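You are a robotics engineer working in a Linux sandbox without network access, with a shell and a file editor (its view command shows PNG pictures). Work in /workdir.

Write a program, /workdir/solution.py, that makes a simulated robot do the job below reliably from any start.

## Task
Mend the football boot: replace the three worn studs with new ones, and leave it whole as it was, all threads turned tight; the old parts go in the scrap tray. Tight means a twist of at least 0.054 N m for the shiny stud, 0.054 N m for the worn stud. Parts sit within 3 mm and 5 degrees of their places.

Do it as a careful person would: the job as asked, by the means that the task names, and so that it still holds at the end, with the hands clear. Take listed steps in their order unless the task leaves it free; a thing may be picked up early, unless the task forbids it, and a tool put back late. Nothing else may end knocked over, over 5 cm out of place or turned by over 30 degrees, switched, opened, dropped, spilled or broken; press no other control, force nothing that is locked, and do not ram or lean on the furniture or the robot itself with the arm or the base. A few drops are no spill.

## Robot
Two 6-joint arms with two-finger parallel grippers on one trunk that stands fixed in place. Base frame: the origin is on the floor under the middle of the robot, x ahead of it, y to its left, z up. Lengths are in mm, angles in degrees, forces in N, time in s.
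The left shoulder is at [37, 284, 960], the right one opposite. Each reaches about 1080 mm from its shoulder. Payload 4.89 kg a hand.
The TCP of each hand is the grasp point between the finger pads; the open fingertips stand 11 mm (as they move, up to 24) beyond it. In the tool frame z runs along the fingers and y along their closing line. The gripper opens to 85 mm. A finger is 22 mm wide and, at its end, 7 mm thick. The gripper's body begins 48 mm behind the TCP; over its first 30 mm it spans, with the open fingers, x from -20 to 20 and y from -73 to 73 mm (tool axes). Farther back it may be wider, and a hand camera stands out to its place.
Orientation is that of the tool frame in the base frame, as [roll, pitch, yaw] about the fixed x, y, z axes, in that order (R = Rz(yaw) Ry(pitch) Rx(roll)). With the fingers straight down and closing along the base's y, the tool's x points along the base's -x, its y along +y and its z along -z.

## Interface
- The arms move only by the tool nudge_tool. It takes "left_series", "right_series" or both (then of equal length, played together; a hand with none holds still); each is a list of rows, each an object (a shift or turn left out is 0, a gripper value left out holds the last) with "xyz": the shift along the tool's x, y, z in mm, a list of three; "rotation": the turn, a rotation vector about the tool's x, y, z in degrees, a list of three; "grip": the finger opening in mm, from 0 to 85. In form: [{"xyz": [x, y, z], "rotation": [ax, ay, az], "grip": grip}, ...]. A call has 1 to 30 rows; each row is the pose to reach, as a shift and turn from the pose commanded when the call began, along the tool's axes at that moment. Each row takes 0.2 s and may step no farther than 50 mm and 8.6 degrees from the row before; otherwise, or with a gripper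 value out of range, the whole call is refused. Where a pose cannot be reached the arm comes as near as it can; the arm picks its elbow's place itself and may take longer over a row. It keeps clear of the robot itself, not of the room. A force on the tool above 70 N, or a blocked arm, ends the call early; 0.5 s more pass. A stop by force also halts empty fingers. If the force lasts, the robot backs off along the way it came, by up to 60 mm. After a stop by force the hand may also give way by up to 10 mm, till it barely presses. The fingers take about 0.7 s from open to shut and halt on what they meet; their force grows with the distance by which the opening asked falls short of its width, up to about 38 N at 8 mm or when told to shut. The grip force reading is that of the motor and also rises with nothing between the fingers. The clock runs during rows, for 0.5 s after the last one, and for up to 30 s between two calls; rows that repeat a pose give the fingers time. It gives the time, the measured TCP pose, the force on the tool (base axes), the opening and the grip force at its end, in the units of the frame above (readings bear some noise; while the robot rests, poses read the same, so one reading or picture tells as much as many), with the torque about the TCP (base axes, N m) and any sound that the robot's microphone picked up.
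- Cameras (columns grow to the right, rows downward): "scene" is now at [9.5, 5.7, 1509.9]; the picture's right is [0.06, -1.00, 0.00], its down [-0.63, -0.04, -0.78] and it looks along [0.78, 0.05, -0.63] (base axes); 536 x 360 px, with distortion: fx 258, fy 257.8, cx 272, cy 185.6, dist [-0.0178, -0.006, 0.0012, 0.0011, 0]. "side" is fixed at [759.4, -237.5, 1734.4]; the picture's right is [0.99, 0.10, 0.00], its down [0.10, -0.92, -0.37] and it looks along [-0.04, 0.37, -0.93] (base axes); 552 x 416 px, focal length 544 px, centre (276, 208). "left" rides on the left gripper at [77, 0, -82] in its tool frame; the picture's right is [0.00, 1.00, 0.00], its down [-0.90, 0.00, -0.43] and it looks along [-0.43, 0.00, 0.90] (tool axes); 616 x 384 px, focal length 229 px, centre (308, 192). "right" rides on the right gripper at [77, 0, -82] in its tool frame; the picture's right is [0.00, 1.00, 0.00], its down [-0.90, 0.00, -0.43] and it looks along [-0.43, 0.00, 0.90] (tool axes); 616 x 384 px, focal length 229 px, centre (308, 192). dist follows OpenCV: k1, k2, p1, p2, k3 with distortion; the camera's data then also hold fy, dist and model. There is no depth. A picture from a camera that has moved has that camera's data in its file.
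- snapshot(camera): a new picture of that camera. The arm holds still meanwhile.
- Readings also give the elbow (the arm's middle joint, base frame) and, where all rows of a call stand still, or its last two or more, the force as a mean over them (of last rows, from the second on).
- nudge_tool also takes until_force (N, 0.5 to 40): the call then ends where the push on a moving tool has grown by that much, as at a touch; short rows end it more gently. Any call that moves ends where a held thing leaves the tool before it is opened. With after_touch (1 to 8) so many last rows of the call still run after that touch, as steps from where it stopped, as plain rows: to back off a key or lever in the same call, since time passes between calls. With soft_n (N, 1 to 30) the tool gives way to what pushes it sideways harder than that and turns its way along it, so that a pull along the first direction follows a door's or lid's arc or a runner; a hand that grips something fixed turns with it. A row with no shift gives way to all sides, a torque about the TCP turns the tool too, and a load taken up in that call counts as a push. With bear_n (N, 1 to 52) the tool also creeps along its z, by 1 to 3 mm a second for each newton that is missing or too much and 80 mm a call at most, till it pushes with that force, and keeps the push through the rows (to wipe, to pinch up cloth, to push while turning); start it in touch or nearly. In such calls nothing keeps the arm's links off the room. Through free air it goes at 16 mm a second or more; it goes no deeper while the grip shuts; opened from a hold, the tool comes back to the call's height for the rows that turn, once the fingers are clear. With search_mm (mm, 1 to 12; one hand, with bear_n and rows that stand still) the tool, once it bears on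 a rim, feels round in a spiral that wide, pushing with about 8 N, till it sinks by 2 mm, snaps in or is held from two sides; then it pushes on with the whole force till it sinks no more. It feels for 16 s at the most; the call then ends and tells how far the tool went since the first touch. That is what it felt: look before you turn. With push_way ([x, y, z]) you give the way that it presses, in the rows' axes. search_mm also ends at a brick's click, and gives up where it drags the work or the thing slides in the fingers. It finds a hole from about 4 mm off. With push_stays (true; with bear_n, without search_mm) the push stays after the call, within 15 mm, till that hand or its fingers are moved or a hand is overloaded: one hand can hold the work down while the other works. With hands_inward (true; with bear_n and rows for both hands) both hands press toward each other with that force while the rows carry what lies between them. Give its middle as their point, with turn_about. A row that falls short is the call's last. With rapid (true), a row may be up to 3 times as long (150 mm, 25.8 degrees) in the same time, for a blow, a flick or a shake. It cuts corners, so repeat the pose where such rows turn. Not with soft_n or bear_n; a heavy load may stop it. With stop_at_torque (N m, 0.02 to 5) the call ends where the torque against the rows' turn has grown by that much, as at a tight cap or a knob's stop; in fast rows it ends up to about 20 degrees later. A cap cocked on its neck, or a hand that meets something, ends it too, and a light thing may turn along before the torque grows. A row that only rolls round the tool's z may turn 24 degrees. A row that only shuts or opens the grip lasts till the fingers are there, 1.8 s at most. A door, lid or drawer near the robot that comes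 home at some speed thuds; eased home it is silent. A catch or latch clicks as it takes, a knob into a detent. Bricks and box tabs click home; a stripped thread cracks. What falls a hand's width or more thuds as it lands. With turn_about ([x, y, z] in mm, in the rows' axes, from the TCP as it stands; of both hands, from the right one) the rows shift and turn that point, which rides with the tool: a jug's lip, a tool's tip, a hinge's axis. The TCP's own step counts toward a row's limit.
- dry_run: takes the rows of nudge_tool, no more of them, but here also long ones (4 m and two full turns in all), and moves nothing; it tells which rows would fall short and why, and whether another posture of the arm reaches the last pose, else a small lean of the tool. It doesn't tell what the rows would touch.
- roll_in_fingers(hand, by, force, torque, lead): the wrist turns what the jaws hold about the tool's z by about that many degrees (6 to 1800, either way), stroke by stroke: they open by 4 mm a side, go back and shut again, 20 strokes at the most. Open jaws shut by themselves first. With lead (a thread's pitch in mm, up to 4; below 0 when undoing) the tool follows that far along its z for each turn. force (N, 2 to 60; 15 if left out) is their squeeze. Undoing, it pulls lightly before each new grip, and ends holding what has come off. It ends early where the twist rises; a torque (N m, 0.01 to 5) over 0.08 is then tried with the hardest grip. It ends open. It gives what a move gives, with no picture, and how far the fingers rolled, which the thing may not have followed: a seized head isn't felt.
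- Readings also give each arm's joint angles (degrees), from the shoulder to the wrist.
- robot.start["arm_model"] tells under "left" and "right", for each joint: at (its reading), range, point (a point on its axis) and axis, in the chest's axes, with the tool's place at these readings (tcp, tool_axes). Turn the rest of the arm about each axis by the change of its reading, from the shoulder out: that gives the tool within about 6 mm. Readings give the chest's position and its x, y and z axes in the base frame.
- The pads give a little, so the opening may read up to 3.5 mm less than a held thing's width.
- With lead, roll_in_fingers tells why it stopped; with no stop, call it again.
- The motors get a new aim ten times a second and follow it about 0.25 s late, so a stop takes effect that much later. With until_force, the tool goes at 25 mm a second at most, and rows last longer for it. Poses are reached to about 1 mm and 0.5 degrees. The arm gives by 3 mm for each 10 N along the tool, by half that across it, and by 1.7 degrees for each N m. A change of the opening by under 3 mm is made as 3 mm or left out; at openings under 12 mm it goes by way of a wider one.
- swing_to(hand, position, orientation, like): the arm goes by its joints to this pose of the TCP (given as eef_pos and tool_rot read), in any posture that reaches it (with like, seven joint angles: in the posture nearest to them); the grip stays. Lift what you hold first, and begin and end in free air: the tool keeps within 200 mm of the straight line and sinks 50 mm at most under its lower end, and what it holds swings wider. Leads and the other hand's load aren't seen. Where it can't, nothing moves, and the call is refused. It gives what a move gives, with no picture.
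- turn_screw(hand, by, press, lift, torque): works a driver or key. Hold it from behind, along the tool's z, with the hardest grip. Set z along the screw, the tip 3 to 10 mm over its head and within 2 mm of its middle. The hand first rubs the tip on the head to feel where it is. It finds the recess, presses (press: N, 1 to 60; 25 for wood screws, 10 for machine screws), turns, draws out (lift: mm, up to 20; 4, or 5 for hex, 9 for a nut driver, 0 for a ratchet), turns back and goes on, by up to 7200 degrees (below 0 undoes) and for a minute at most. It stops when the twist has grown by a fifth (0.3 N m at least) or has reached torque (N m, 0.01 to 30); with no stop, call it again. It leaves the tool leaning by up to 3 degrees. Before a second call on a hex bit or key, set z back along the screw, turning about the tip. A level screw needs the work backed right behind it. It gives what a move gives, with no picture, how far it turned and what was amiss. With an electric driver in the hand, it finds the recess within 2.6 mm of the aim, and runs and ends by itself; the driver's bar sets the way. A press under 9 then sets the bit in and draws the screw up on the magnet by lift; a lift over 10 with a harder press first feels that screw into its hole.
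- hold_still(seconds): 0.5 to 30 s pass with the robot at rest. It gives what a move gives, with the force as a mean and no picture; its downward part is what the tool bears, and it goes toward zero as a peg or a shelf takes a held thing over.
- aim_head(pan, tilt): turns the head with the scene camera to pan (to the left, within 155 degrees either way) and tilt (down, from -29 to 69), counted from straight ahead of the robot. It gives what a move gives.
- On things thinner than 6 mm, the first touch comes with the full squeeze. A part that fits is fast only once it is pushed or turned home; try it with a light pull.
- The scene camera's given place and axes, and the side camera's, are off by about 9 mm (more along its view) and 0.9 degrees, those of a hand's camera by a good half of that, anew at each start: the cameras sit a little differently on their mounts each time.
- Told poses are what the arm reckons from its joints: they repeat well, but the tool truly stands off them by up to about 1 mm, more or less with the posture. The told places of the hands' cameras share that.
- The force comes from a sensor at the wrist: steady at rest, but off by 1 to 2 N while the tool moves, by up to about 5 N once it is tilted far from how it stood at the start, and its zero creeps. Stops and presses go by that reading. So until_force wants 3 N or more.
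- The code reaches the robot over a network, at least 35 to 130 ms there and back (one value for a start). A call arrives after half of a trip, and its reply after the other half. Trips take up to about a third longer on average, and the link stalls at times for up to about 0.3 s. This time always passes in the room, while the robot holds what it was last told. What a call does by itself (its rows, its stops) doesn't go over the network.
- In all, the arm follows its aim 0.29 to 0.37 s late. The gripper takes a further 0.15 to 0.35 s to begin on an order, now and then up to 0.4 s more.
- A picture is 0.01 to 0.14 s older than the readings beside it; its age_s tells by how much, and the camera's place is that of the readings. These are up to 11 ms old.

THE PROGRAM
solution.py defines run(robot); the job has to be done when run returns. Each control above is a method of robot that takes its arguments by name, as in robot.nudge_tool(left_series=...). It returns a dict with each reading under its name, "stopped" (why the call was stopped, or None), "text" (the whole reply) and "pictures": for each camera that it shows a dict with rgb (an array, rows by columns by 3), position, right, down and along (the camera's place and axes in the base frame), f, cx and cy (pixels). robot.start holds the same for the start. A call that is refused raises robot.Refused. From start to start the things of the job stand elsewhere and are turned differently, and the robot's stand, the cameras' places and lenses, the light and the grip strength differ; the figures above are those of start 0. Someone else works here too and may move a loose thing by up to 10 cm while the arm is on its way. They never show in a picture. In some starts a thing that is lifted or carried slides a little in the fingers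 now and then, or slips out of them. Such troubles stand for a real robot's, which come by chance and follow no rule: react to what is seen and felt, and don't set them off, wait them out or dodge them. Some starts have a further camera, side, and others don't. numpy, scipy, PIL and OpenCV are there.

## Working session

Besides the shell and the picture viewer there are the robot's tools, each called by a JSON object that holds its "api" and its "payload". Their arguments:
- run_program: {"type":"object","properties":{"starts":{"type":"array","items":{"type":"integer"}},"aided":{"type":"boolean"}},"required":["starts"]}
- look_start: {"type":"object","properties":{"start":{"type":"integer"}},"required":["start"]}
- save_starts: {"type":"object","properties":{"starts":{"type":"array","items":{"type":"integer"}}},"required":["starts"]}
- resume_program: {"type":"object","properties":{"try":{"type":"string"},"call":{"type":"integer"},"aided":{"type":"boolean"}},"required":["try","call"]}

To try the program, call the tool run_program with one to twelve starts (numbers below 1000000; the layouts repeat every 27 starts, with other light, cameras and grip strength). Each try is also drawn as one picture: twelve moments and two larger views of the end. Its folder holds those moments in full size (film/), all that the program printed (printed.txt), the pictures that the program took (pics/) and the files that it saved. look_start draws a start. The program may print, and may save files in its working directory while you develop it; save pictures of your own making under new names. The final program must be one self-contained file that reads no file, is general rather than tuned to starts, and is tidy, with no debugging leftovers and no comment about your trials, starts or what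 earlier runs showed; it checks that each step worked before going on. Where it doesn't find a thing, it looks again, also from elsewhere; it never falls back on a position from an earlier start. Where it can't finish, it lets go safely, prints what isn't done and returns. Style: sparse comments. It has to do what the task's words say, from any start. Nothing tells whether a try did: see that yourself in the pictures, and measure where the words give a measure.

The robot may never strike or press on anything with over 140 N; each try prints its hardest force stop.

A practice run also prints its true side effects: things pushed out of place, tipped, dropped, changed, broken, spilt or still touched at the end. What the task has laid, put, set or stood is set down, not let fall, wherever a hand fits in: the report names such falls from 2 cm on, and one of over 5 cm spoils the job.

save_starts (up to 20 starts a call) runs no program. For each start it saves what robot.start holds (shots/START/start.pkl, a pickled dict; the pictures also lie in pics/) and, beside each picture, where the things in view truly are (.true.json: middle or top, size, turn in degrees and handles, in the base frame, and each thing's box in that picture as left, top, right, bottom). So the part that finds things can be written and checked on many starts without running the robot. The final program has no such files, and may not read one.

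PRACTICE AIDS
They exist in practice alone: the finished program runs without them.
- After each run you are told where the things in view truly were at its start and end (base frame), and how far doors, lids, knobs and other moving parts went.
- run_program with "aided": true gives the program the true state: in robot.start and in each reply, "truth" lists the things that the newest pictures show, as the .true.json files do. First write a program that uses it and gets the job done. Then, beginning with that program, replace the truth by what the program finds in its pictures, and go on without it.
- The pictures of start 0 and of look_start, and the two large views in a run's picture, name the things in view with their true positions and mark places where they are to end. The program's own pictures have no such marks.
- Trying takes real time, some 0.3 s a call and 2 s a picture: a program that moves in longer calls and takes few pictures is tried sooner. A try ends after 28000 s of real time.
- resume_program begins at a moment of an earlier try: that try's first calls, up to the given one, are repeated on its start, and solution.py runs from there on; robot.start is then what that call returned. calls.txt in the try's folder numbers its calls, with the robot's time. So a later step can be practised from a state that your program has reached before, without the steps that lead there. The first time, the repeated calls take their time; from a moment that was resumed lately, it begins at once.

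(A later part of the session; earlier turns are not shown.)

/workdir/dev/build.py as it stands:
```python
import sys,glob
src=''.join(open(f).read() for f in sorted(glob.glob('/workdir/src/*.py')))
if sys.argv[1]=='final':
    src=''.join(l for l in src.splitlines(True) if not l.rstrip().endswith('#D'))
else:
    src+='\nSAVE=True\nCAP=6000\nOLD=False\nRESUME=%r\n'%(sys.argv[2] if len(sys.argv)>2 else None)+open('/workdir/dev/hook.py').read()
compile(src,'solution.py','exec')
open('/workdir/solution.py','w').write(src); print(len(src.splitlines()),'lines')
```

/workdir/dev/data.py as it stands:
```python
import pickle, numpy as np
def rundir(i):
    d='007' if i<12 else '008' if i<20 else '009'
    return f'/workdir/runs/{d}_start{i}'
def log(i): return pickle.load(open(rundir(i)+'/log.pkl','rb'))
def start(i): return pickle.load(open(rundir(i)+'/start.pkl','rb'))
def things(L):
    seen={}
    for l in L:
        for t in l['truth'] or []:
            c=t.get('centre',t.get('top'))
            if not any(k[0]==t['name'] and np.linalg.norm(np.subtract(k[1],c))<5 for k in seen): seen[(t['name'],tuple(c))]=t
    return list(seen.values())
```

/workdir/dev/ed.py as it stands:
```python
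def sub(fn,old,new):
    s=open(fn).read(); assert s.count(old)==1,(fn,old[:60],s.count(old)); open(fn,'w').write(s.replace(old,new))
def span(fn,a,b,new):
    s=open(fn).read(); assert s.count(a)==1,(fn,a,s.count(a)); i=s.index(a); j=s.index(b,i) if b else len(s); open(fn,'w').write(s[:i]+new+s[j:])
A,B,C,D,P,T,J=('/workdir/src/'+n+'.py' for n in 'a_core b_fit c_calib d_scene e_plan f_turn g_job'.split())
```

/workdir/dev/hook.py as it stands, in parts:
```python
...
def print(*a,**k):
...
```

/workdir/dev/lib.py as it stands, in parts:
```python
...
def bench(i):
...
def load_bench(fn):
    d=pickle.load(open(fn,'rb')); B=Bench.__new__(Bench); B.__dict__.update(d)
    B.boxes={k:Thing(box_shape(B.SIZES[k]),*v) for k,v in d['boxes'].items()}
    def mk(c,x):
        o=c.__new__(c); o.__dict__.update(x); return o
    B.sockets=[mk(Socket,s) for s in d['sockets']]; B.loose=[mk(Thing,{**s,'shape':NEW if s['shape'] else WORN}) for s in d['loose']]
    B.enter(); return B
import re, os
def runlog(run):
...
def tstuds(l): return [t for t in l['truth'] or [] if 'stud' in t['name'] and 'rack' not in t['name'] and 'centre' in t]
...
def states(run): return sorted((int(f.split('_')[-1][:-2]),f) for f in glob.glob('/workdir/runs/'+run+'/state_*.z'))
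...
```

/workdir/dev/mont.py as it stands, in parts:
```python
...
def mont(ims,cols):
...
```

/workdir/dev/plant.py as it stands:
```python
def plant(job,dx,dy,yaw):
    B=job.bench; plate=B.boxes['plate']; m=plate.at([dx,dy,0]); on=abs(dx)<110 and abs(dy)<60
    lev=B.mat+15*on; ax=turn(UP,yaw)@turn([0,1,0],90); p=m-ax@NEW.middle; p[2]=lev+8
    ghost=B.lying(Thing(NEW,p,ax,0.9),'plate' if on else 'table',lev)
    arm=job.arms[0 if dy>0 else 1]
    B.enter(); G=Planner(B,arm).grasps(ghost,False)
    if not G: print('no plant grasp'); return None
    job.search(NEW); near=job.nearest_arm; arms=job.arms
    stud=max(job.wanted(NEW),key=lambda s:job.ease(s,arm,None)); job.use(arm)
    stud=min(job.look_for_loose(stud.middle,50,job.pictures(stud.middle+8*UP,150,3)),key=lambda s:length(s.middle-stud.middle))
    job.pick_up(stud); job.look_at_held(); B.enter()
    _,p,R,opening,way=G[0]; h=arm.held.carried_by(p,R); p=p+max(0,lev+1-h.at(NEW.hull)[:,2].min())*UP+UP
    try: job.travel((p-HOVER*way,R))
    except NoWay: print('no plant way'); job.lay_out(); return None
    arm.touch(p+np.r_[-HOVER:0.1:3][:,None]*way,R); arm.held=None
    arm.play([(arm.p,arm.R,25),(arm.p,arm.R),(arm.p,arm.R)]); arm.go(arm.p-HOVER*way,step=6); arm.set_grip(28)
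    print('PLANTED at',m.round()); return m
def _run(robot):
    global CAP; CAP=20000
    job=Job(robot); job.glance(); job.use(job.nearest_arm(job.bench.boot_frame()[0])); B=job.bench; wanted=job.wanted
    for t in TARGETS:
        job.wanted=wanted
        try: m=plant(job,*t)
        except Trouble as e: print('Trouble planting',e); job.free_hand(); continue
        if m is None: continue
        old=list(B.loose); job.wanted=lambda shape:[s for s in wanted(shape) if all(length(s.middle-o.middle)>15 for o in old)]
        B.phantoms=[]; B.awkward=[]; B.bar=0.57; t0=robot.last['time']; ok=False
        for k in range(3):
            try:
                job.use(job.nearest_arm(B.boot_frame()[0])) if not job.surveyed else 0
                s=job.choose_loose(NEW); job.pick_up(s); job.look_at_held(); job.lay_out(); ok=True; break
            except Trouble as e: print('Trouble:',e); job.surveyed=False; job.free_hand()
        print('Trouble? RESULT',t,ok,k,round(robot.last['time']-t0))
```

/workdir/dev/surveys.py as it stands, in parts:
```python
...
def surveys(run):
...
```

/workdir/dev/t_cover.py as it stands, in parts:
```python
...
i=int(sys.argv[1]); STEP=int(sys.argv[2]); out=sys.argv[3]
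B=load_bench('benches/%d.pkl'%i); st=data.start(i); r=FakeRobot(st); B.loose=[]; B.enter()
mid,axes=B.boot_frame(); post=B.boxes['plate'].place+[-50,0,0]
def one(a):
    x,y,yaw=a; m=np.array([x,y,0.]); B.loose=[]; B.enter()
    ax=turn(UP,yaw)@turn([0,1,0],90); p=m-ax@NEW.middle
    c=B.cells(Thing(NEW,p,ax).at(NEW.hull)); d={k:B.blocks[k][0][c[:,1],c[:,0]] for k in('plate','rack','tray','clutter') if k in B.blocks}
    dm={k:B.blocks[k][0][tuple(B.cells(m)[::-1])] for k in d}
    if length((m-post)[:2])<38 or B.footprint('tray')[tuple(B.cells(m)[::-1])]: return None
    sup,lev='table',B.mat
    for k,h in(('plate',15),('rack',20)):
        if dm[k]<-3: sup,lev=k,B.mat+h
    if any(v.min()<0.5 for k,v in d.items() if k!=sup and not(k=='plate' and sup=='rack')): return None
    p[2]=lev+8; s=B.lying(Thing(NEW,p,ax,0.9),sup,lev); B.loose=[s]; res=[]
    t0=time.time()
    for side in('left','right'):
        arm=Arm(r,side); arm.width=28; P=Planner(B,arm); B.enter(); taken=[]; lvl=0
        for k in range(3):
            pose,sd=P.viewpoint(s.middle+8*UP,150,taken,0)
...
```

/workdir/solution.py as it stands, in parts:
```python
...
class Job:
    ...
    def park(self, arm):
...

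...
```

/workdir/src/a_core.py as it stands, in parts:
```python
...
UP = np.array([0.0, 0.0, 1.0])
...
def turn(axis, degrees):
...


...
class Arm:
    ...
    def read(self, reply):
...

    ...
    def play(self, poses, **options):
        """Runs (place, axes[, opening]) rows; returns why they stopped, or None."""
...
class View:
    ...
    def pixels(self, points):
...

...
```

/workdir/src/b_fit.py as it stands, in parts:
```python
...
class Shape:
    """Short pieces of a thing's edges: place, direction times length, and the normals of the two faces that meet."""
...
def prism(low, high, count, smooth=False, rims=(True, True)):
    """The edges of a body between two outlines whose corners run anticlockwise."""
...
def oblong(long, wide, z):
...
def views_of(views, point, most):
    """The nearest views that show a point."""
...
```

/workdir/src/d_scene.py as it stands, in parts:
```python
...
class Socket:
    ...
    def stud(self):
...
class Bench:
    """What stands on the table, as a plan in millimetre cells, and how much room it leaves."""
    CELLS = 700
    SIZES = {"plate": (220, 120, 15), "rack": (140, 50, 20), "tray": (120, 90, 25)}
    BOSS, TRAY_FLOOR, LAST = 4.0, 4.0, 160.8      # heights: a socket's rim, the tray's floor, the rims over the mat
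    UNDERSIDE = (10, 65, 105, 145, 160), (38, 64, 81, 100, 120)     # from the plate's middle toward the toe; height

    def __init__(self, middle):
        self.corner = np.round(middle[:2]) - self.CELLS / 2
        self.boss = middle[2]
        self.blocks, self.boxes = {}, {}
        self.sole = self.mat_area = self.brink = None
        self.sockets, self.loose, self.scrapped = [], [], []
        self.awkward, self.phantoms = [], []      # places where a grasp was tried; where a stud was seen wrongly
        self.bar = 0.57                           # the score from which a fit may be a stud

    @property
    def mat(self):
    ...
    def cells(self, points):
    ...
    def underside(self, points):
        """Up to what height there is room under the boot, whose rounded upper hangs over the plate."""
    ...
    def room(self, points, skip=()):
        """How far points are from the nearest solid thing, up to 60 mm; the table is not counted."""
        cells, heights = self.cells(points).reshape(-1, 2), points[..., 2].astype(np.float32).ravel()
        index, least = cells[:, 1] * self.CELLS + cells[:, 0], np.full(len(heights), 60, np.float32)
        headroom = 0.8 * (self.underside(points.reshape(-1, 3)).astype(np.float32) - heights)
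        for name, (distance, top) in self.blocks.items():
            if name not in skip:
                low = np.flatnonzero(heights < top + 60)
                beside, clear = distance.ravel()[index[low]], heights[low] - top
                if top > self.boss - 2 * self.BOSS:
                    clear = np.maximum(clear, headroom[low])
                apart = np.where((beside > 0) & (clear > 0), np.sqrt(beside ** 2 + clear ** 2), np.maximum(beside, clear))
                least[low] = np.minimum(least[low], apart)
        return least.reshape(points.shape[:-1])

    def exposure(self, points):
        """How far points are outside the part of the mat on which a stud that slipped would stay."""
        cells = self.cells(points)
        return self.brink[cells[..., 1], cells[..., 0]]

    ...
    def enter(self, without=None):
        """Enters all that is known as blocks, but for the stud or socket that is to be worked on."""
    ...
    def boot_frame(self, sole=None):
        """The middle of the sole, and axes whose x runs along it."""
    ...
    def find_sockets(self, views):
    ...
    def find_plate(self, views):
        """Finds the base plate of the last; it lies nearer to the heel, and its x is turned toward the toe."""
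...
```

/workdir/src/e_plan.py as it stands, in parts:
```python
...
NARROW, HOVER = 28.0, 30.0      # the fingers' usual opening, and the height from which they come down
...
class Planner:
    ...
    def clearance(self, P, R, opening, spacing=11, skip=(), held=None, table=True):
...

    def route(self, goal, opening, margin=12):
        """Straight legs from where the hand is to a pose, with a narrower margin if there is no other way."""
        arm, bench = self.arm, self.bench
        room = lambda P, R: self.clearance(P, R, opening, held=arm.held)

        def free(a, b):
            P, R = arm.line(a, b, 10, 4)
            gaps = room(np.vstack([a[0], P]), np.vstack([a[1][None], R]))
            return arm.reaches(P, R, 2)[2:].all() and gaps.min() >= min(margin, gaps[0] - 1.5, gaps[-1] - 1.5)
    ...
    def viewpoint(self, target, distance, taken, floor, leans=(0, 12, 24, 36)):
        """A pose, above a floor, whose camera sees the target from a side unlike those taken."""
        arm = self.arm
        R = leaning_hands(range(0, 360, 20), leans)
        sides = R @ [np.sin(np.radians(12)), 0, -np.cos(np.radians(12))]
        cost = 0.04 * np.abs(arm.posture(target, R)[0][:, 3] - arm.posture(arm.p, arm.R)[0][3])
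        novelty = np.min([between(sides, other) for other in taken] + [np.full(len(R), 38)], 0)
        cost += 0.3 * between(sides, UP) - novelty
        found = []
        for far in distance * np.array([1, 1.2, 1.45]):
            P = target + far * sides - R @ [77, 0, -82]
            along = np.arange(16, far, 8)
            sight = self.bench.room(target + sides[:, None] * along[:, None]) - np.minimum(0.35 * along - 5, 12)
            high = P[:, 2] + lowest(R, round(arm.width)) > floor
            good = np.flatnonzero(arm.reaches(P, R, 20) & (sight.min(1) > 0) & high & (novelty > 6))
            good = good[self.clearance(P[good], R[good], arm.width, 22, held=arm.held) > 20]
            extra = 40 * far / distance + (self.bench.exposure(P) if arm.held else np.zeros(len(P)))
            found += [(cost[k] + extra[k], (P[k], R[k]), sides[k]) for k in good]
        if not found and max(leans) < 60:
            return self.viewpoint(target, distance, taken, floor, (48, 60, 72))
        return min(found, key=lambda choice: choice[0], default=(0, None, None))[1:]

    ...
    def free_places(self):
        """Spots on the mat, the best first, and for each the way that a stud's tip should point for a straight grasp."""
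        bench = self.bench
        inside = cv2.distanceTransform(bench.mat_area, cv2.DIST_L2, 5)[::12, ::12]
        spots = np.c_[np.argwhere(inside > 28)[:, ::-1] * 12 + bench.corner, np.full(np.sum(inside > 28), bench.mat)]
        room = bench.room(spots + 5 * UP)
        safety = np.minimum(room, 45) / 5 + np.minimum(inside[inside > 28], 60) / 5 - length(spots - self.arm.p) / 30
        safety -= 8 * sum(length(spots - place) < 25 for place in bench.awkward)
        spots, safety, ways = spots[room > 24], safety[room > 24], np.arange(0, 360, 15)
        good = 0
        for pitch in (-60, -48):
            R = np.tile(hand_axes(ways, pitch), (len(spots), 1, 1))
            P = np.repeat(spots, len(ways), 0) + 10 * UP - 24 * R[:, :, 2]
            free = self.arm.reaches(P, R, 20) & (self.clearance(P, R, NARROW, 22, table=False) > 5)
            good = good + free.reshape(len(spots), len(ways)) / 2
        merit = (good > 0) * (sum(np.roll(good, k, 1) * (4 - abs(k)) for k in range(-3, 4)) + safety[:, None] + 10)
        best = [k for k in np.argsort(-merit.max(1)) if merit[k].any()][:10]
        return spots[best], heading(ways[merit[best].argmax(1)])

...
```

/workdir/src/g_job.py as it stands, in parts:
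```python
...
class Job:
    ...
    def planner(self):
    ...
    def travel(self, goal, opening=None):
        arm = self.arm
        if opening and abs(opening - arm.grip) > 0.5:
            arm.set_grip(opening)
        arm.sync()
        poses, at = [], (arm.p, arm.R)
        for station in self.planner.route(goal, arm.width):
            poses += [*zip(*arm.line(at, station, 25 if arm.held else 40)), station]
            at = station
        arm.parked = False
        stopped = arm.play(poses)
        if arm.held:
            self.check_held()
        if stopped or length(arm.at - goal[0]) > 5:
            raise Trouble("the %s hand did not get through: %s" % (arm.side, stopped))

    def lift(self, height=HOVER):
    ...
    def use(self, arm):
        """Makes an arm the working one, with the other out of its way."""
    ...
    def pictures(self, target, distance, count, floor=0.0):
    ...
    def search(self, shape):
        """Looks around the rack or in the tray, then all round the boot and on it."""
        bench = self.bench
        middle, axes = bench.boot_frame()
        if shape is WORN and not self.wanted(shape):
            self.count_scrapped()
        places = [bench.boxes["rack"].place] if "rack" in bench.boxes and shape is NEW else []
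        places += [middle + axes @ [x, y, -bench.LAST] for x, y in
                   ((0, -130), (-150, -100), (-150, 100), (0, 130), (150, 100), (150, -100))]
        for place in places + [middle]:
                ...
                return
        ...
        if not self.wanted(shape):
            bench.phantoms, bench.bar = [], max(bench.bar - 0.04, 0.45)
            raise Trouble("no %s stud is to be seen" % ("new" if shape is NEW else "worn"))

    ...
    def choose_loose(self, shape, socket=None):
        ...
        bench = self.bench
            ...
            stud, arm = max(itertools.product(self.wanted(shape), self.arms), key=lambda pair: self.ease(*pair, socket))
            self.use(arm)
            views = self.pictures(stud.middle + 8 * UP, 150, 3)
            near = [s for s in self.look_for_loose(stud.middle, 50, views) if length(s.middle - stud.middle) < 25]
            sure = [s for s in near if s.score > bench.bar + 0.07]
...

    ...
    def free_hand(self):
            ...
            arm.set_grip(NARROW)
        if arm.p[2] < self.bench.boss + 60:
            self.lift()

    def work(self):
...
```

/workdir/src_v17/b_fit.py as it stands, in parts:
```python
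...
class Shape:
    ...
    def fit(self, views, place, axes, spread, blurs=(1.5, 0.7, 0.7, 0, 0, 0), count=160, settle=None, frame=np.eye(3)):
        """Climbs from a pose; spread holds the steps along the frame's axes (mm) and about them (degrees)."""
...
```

```bash
cd /workdir; sed -n 1,110p src/b_fit.py; grep -n "def box_shape" -A22 src/b_fit.py; cat dev/surveys.py
```

```text
# ---------------------------------------------------------------- fitting shapes to pictures

class Shape:
    """Short pieces of a thing's edges: place, direction times length, and the normals of the two faces that meet."""

    def __init__(self, pieces, hider=None):
        self.hider = hider
        self.place, self.run, self.left, self.right = (np.array([p[k] for p in pieces], np.float32) for k in range(4))
        self.smooth = np.array([p[4] for p in pieces])

    def match(self, views, places, axes, blur=0):
        """How well the edges show in the views, for each of the poses."""
        places, axes = places.astype(np.float32), np.broadcast_to(axes, (len(places), 3, 3)).astype(np.float32)
        found = total = 0.0
        for view in views:
            turned = (view.axes.T @ axes).astype(np.float32)
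            at = self.place @ turned.transpose(0, 2, 1) + ((places - view.place) @ view.axes).astype(np.float32)[:, None]
            run = self.run @ turned.transpose(0, 2, 1)
            eye = np.einsum("nij,ni->nj", axes, view.place - places).astype(np.float32)
            a, b = (eye @ face.T > np.sum(face * self.place, 1) for face in (self.left, self.right))
            shown = np.where(self.smooth, a ^ b, a | b)
            if self.hider:
                shown &= ~self.hider(self.place, eye)
            depth = np.maximum(at[..., 2], 1.0)
            x, y = at[..., 0] / depth, at[..., 1] / depth
            dx, dy = run[..., 0] - x * run[..., 2], run[..., 1] - y * run[..., 2]
            size = np.hypot(dx, dy) + 1e-6
            focal, centre = view.focal.astype(np.float32), view.centre.astype(np.float32)
            edge = cv2.remap(view.edges(blur), x * focal[0] + centre[0], y * focal[1] + centre[1], cv2.INTER_LINEAR)
            weight = shown * size / depth
            found = found + np.sum(weight * (edge[..., 0] * (dy * dy - dx * dx) - edge[..., 1] * 2 * dx * dy) / size ** 2, 1)
            total = total + weight.sum(1)
        return found / np.maximum(total, 1e-6)

    def search(self, views, places, axes, blur):
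        """The best of many places."""
        return places[self.match(views, places, axes, blur).argmax()]

    def fit(self, views, place, axes, spread, blurs=(1.5, 0.7, 0.7, 0, 0, 0), count=160, settle=None, frame=np.eye(3)):
        """Climbs from a pose; spread holds the steps along the frame's axes (mm) and about them (degrees)."""
        dice, spread = np.random.default_rng(0), np.array(spread, float)
        for blur in blurs:
            steps = dice.normal(size=(count, 6)) * spread
            steps[0] = 0
            places, turned = place + steps[:, :3] @ frame.T, turn(steps[:, 3:] @ frame.T, 1) @ axes
            scores = self.match(views, settle(places, turned) if settle else places, turned, blur)
            best = steps[np.argsort(-scores)[:count // 16]]
            step = (best.mean(0) + best[0]) / 2
            place, axes = place + frame @ step[:3], turn(frame @ step[3:], 1) @ axes
            spread = np.clip(best.std(0) * 1.2, spread * 0.5, spread)
        if settle:
            place = settle(place[None], axes[None])[0]
        return Thing(self, place, axes, float(self.match(views, place[None], axes)[0]))


class Group(Shape):
    """Things that keep their places among each other; each is matched in the views that show it."""

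    def __init__(self, members):
        self.members = members

    def match(self, views, places, axes, blur=0):
        return np.mean([thing.shape.match(near, places + axes @ thing.place, axes @ thing.axes, blur)
                        for thing, near in self.members], 0)


def segment(a, b, left, right, count, smooth=False):
    a, b = np.array(a, float), np.array(b, float)
    return [(a + (b - a) * (k + 0.5) / count, (b - a) / count, left, right, smooth) for k in range(count)]


def prism(low, high, count, smooth=False, rims=(True, True)):
    """The edges of a body between two outlines whose corners run anticlockwise."""
    low, high = np.array(low, float), np.array(high, float)
    faces = unit(np.cross(np.roll(low, -1, 0) - low, high - low))
    pieces = []
    for k in range(len(low)):
        pieces += segment(low[k], high[k], faces[k - 1], faces[k], count[0], smooth)
        for ring, end, drawn in zip((low, high), (-UP, UP), rims):
            if drawn:
                pieces += segment(ring[k], ring[(k + 1) % len(ring)], faces[k], end, count[1])
    return pieces


def ring(radius, z, corners, first=0.0):
    return [radius * heading(first + 360 * k / corners) + z * UP for k in range(corners)]


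def oblong(long, wide, z):
    return [(a * long / 2, b * wide / 2, z) for a, b in ((1, 1), (-1, 1), (-1, -1), (1, -1))]


class StudShape(Shape):
    """The origin is the middle of the hexagon's underside; z points to the tip, a flat faces x."""

    def __init__(self, tip_radius, height, shiny):
        hexagon = [ring(FLATS / np.sqrt(3), z, 6, 30) for z in (0, HEXAGON)]
        cone = ring(7.6, HEXAGON, 16), ring(tip_radius, height, 16)
        thread = [ring(2.3, z, 8) for z in (-THREAD, 0)]
        super().__init__(prism(*hexagon, (3, 3)) + prism(*cone, (3, 1), True, (False, True))
                         + prism(*thread, (2, 1), True, (True, False)), self.hidden)
        self.height, self.shiny = height, shiny
        self.parts = np.vstack([*hexagon, cone[1]]), np.vstack(thread)
        self.hull = np.vstack([self.parts[0], thread[0]])
        self.middle = np.array([0.0, 0.0, 0.42 * height])
        faces = [(8 * heading(a) + side * heading(a + 90) + z * UP, heading(a), 22.0)
                 for a, side, z in grid(range(0, 360, 60), (-2.4, 2.4), (2.3, 7.4))]
        faces += [((7.6 + (tip_radius - 7.6) * share) * heading(a) + (HEXAGON + (height - HEXAGON) * share) * UP,
142:def box_shape(size):
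143-    return Shape(prism(oblong(*size[:2], 0), oblong(*size), (1, 16)))
144-
145-
146-def views_of(views, point, most):
147-    """The nearest views that show a point."""
148-    return sorted((v for v in views if v.shows(point)), key=lambda v: length(v.place - point))[:most]
149-
150-
151-def fit_standing_stud(views, rough, shape):
152-    place = shape.search(views, rough + grid(range(-6, 7, 2), range(-6, 7, 2), range(-8, 9, 2)), np.eye(3), 0.7)
153-    return max((shape.fit(views, place, turn(UP, spin), [1, 1, 1, 0, 0, 10]) for spin in (0, 30)), key=lambda f: f.score)
154-
155-
156-def fit_loose_stud(views, spot, shape, thorough=True):
157-    """The likeliest pose of a stud on the level of a spot: lying, in a hole, on an end, or leaning.
158-
159-    It is scored in the views that show it best, since in others it may be hidden or mirror its surroundings."""
160-    def resting(middles, axes):
161-        places = middles - axes @ shape.middle
162-        places[:, 2] = middles[:, 2] - (axes[:, 2] @ shape.hull.T).min(1)
163-        return places
164-
from lib import *
def surveys(run):
    L,view=runlog(run); out=[]
    for side in ('left','right'):
        G=[l for l in L if l['cam']==side and l['state'][side+'_width']>80]
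        groups=[]
        for l in G:
            if groups and l['n']-groups[-1][-1]['n']<=3 and len(groups[-1])<14: groups[-1].append(l)
            else: groups.append([l])
        out+=[(side,g) for g in groups if len(g)>=10]
    return out,view
def boot_pose(run):
    st=data.start(int(run.split('start')[1])%27); L=data.log(int(run.split('start')[1])%27); T=data.things(L)
    w=[np.array(t['centre']) for t in T if t['name']=='worn stud']
    b=[t for t in T if t['name']=='football boot'][0]
    yaw=-45. if int(run.split('start')[1])%27==16 else 0.
    return np.mean(w,0)*[1,1,0],turn(UP,yaw)
RUNS=sorted(os.path.basename(d) for p in ('016','017','020') for d in glob.glob('/workdir/runs/%s_*'%p))
```

```bash
cd /workdir; cat > dev/t_plate.py <<'E'
from lib import *
import surveys as S
for run in ('020_start200','020_start203','021_start298','021_start305'):
    G,view=S.surveys(run); side,g=G[0]; V=[view(l) for l in g]
    st=states(run); job=None
    B=load_bench('benches/%d.pkl'%(int(run.split('start')[1])%27)); B.sockets=[]; B.boxes={}
    B.find_sockets(V); B.find_plate(V); p=B.boxes['plate']; near=views_of(V,p.place,10); out=[]
    for lo,hi in((0,15),(0,18),(3,18),(2,17),(4,19),(3,15),(3,20)):
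        sh=Shape(prism(oblong(220,120,lo),oblong(220,120,hi),(1,16))); f=sh.fit(near,p.place,p.axes,[2,2,0,0,0,1.2],count=240)
        out.append('%d-%d %.2f %s'%(lo,hi,f.score,(f.place-p.place)[:2].round(1)))
    print(run,'mat %.1f'%B.mat,*out,sep=' | ')
E
cd dev; OMP_NUM_THREADS=1 python t_plate.py 2>&1 | tail
```

```text
  File "/workdir/dev/t_plate.py", line 4, in <module>
    G,view=S.surveys(run); side,g=G[0]; V=[view(l) for l in g]
           ~~~~~~~~~^^^^^
  File "/workdir/dev/surveys.py", line 3, in surveys
    L,view=runlog(run); out=[]
           ~~~~~~^^^^^
  File "/workdir/dev/lib.py", line 53, in runlog
    d='/workdir/runs/'+run; L=pickle.load(open(d+'/log.pkl','rb')); i=int(run.split('start')[1])
                                          ~~~~^^^^^^^^^^^^^^^^^^^
FileNotFoundError: [Errno 2] No such file or directory: '/workdir/runs/021_start298/log.pkl'
```

```bash
cd /workdir/dev; sed -i "s/'021_start298','021_start305'/'020_start206','020_start209','020_start211'/" t_plate.py; OMP_NUM_THREADS=1 python t_plate.py 2>&1 | tail
```

```text
020_start200 | mat 739.9 | 0-15 0.51 [ 0. -0.] | 0-18 0.43 [ 0.1 -0.6] | 3-18 0.47 [ 0.1 -0.9] | 2-17 0.48 [-0.1 -0.5] | 4-19 0.47 [ 0.2 -1. ] | 3-15 0.53 [-0.1 -0. ] | 3-20 0.46 [ 0.3 -1.1]
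020_start203 | mat 740.6 | 0-15 0.35 [-0.1  0. ] | 0-18 0.36 [-0.4 -0.6] | 3-18 0.38 [-0.7 -0.3] | 2-17 0.37 [-0.4 -0.3] | 4-19 0.39 [-1.1 -0.3] | 3-15 0.37 [-0.4  0.1] | 3-20 0.39 [-1.3 -0.4]
Traceback (most recent call last):
  File "/workdir/dev/t_plate.py", line 7, in <module>
    B.find_sockets(V); B.find_plate(V); p=B.boxes['plate']; near=views_of(V,p.place,10); out=[]
    ~~~~~~~~~~~~~~^^^
  File "/workdir/src/d_scene.py", line 237, in find_sockets
    raise Trouble("the worn studs are not all to be seen")
lib.Trouble: the worn studs are not all to be seen
```

```bash
cd /workdir/dev; cat > t_plate2.py <<'E'
from lib import *
L,view=runlog('024_start10')
z=collections.Counter()
for l in L:
    for t in tstuds(l):
        if t['centre'][2]<790 and 85<t['tilt']<95: z[tuple(t['centre'])]+=1
print([k for k,v in z.items() if v>3])
ims=[]
for l in L[-3:-1]:
    v=view(l); im=cv2.resize(v.rgb[:,:,::-1],None,fx=2,fy=2,interpolation=cv2.INTER_CUBIC)
    for h,c in((0,(0,255,0)),(15,(0,255,255)),(18,(0,0,255))):
        for x in range(-110,111,10):
            for y in(-60,60):
                p=v.pixels(np.array([795.+x,15+y,740.1+h])); cv2.circle(im,tuple(np.rint(p*2+0.5).astype(int).tolist()),1,c,-1)
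    ims.append(im)
cv2.imwrite('/workdir/v/m.png',mont(ims,1))
E
OMP_NUM_THREADS=1 python t_plate2.py 2>&1 | tail
```

```text
[(814.0, -149.0, 749.0), (759.0, -137.0, 749.0), (880.0, 35.0, 767.0), (814.0, -31.0, 767.0)]
```

View /workdir/v/m.png

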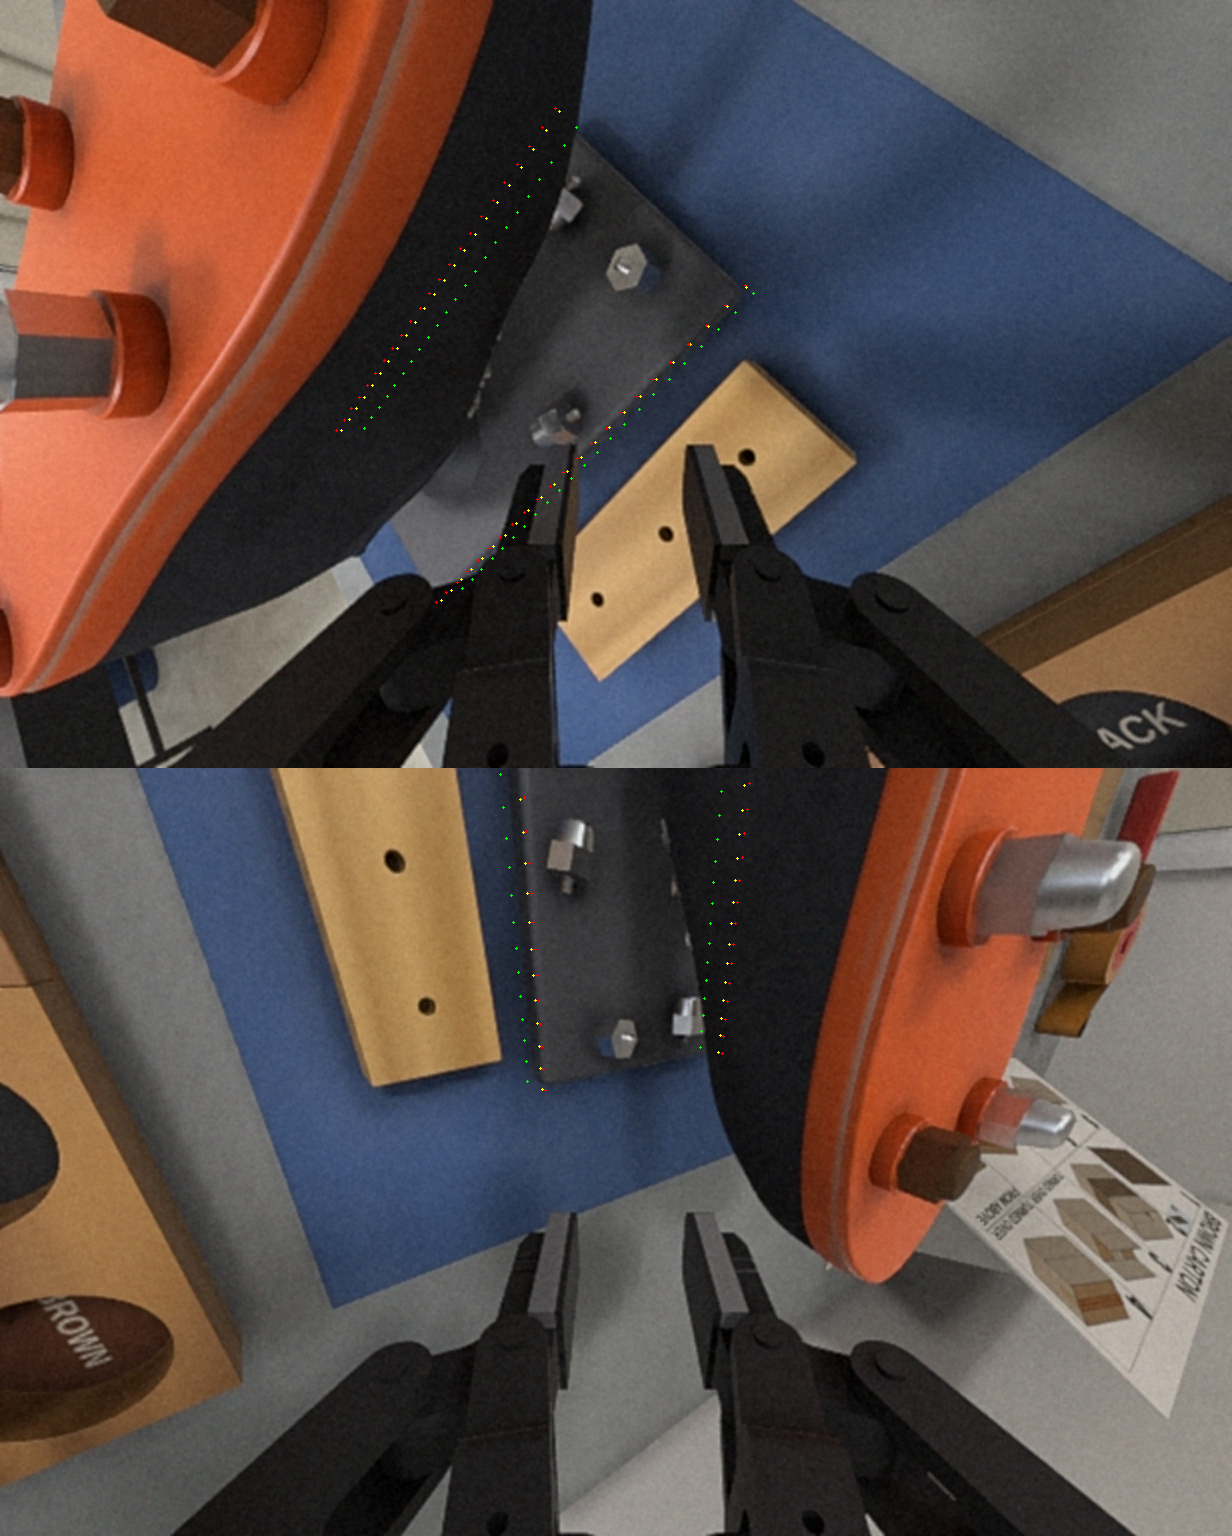

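```bash
cd /workdir/dev; cat > e18.py <<'E'
from ed import *
sub(D,'"plate": (220, 120, 15)','"plate": (220, 120, 18)')
sub(D,'''        self.bar = 0.57                           # the score from which a fit may be a stud
''','''        self.bar = 0.57                           # the score from which a fit may be a stud
        self.hollow = False                       # whether a hand may go under the boot, as a last resort
''')
sub(D,'''        headroom = 0.8 * (self.underside(points.reshape(-1, 3)).astype(np.float32) - heights)
''','''        headroom = 0.8 * (self.underside(points.reshape(-1, 3)).astype(np.float32) - heights) if self.hollow else None
''')
sub(D,"                if top > self.boss - 2 * self.BOSS:\n","                if self.hollow and top > self.boss - 2 * self.BOSS:\n")
sub(P,"        if not found and max(leans) < 60:\n","        if not found and self.bench.hollow and max(leans) < 60:\n")
E
python e18.py
python - <<'E'
import re
s=open('/workdir/dev/t_cover.py').read()
s=s.replace("B.loose=[]; B.enter()\nmid,axes","B.hollow=bool(int(os.environ.get('H',0))); B.loose=[]; B.enter()\nmid,axes").replace("(('plate',15),","(('plate',18),")
s+='''
dist=lambda x,y:B.blocks['boot'][0][tuple(B.cells(np.array([x,y,0.]))[::-1])]
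print('fail',sorted((round(dist(x,y)),sup[0]) for x,y,yaw,sup,res,t in R if not any(v and o for v,g,o,l in res)))
print('ok',sorted(round(dist(x,y)) for x,y,yaw,sup,res,t in R if any(v and o for v,g,o,l in res)))
'''
open('/workdir/dev/t_cover.py','w').write(s)
s=open('/workdir/dev/lib.py').read()
s=s.replace("    B.enter(); return B\nimport re","""    B.hollow=False; pl=B.boxes['plate']
    if (pl.place-B.boot_frame()[0])@pl.axes[:,0]>0: pl.axes=pl.axes@turn(UP,180)
    B.enter(); return B
import re""")
open('/workdir/dev/lib.py','w').write(s)
E
time NP=2 OMP_NUM_THREADS=1 timeout 560 python t_cover.py 10 28 solid10
```

```text
10 covered 43 of 70 mean time 4.5 max 8.8
fail [(-37, 'p'), (-35, 'p'), (-35, 'p'), (-31, 'p'), (-30, 'p'), (-28, 'p'), (-26, 'p'), (-23, 'p'), (-12, 'p'), (-8, 'p'), (-8, 't'), (-4, 'p'), (-3, 'p'), (-2, 'p'), (-1, 'p'), (-1, 'p'), (0, 'p'), (1, 'p'), (1, 'p'), (1, 't'), (2, 'p'), (3, 'p'), (6, 't'), (7, 'p'), (22, 't'), (26, 't'), (46, 't')]
ok [13, 23, 28, 28, 29, 30, 33, 34, 35, 36, 39, 41, 46, 47, 48, 49, 52, 53, 53, 53, 53, 54, 54, 55, 56, 56, 59, 59, 59, 61, 61, 61, 66, 68, 69, 71, 73, 78, 79, 80, 84, 86, 99]
real	2m40.798s
user	5m0.834s
sys	0m17.190s
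```

```bash
cd /workdir/dev; cat > e19.py <<'E'
from ed import *
sub(D,'''    def exposure(self, points):
''','''    def beside_boot(self, points):
        """How far points are outside the boot's outline, seen from above."""
        cells = self.cells(points)
        return self.blocks["boot"][0][cells[..., 1], cells[..., 0]]

    def exposure(self, points):
''')
sub(P,"        room = bench.room(spots + 5 * UP)\n","        room = np.minimum(bench.room(spots + 5 * UP), bench.beside_boot(spots))\n")
sub(J,'''        stopped = arm.play(poses)
''','''        wary = self.bench.hollow and min(arm.p[2], goal[0][2]) < self.bench.boss - 20
        stopped = arm.play(poses, **{"until_force": 12} if wary else {})
''')
sub(J,'''        if arm.p[2] < self.bench.boss + 60:
            self.lift()
''','''        if arm.p[2] < self.bench.boss + 60 and self.planner.free_above():
            self.lift()
''')
sub(P,'''    def route(self, goal''','''    def free_above(self):
        """Whether the hand can go straight up."""
        P = self.arm.p + np.linspace(0, HOVER, 7)[:, None] * UP
        gaps = self.clearance(P, np.tile(self.arm.R, (len(P), 1, 1)), self.arm.width)
        return gaps.min() > min(gaps[0] - 1, 8)

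    def route(self, goal''')
sub(J,'''            self.use(arm)
            views = self.pictures(stud.middle + 8 * UP, 150, 3)
''','''            if not bench.hollow and stud.support != "boot" and bench.beside_boot(stud.middle) < 28:
                bench.hollow = True
                print("HOLLOW", stud.middle)  #D
                continue
            self.use(arm)
            views = self.pictures(stud.middle + 8 * UP, 150, 3)
''')
sub(J,"            bench.phantoms, bench.bar = [], max(bench.bar - 0.04, 0.45)\n","            bench.phantoms, bench.bar, bench.hollow = [], max(bench.bar - 0.04, 0.45), True\n")
sub(J,"((0, -130), (-150, -100), (-150, 100), (0, 130), (150, 100), (150, -100))]","((0, -130), (-150, -100), (-150, 100), (0, 130), (150, 100), (150, -100), (0, 0))]")
sub(J,'"""Looks around the rack or in the tray, then all round the boot and on it."""','"""Looks around the rack or in the tray, then all round the boot, under it and on it."""')
E
python e19.py; grep -n "def look_around" -A7 ../src/g_job.py; time NP=2 H=1 OMP_NUM_THREADS=1 timeout 560 python t_cover.py 10 28 hollow10
```

```text
185:    def look_around(self, place):
186-        along = self.bench.boot_frame()[1][:, 0]
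187-        self.use(self.nearest_arm(place))
188-        views = [view for x in (-45, 45) for view in self.pictures(place + x * along + 20 * UP, 220, 3)]
189-        return self.look_for_loose(place, 135, views)
190-
191-    def look_for_lost(self):
192-        """Looks on the boot and on the table below where a stud was lost."""
10 covered 63 of 70 mean time 5.6 max 10.8
fail [(-35, 'p'), (-31, 'p'), (-30, 'p'), (-28, 'p'), (-26, 'p'), (-23, 'p'), (1, 't')]
ok [-37, -35, -12, -8, -8, -4, -3, -2, -1, -1, 0, 1, 1, 2, 3, 6, 7, 13, 22, 23, 26, 28, 28, 29, 30, 33, 34, 35, 36, 39, 41, 46, 46, 47, 48, 49, 52, 53, 53, 53, 53, 54, 54, 55, 56, 56, 59, 59, 59, 61, 61, 61, 66, 68, 69, 71, 73, 78, 79, 80, 84, 86, 99]
real	3m17.342s
user	6m13.235s
sys	0m16.513s
```

```bash
cd /workdir; python - <<'E'
s=open('dev/plant.py').read()
s=s.replace("lev=B.mat+15*on","B.hollow=True; lev=B.mat+18*on")
s=s.replace("    for t in TARGETS:\n","    for t in TARGETS[int(robot.start['right_eef_pos'][2]*10)%len(TARGETS)]:\n")
s=s.replace("        old=list(B.loose);","        job.park(job.arm); B.hollow=False\n        old=list(B.loose);")
s=s.replace("print('Trouble? RESULT',t,ok,k,","print('Trouble? RESULT',t,ok,k,B.hollow,")
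open('dev/plant.py','w').write(s)
E
python dev/build.py dev; cat dev/plant.py >> solution.py; cat >> solution.py <<'E'
TARGETS=[[(85,25,60),(20,-42,0),(90,-35,140),(135,20,100)],[(-90,45,20),(40,50,90),(125,-45,30),(70,-30,0)]]
E
python - <<'E'
import sys; sys.path.insert(0,'/workdir/dev')
import os; os.chdir('/workdir/dev')
import data
print([(i,int(data.start(i)['right_eef_pos'][2]*10)%2) for i in range(27)])
E
```

```text
2023 lines
[(0, 1), (1, 0), (2, 0), (3, 0), (4, 0), (5, 0), (6, 1), (7, 1), (8, 1), (9, 1), (10, 0), (11, 1), (12, 1), (13, 1), (14, 1), (15, 0), (16, 0), (17, 1), (18, 0), (19, 0), (20, 1), (21, 0), (22, 0), (23, 1), (24, 0), (25, 0), (26, 0)]
```

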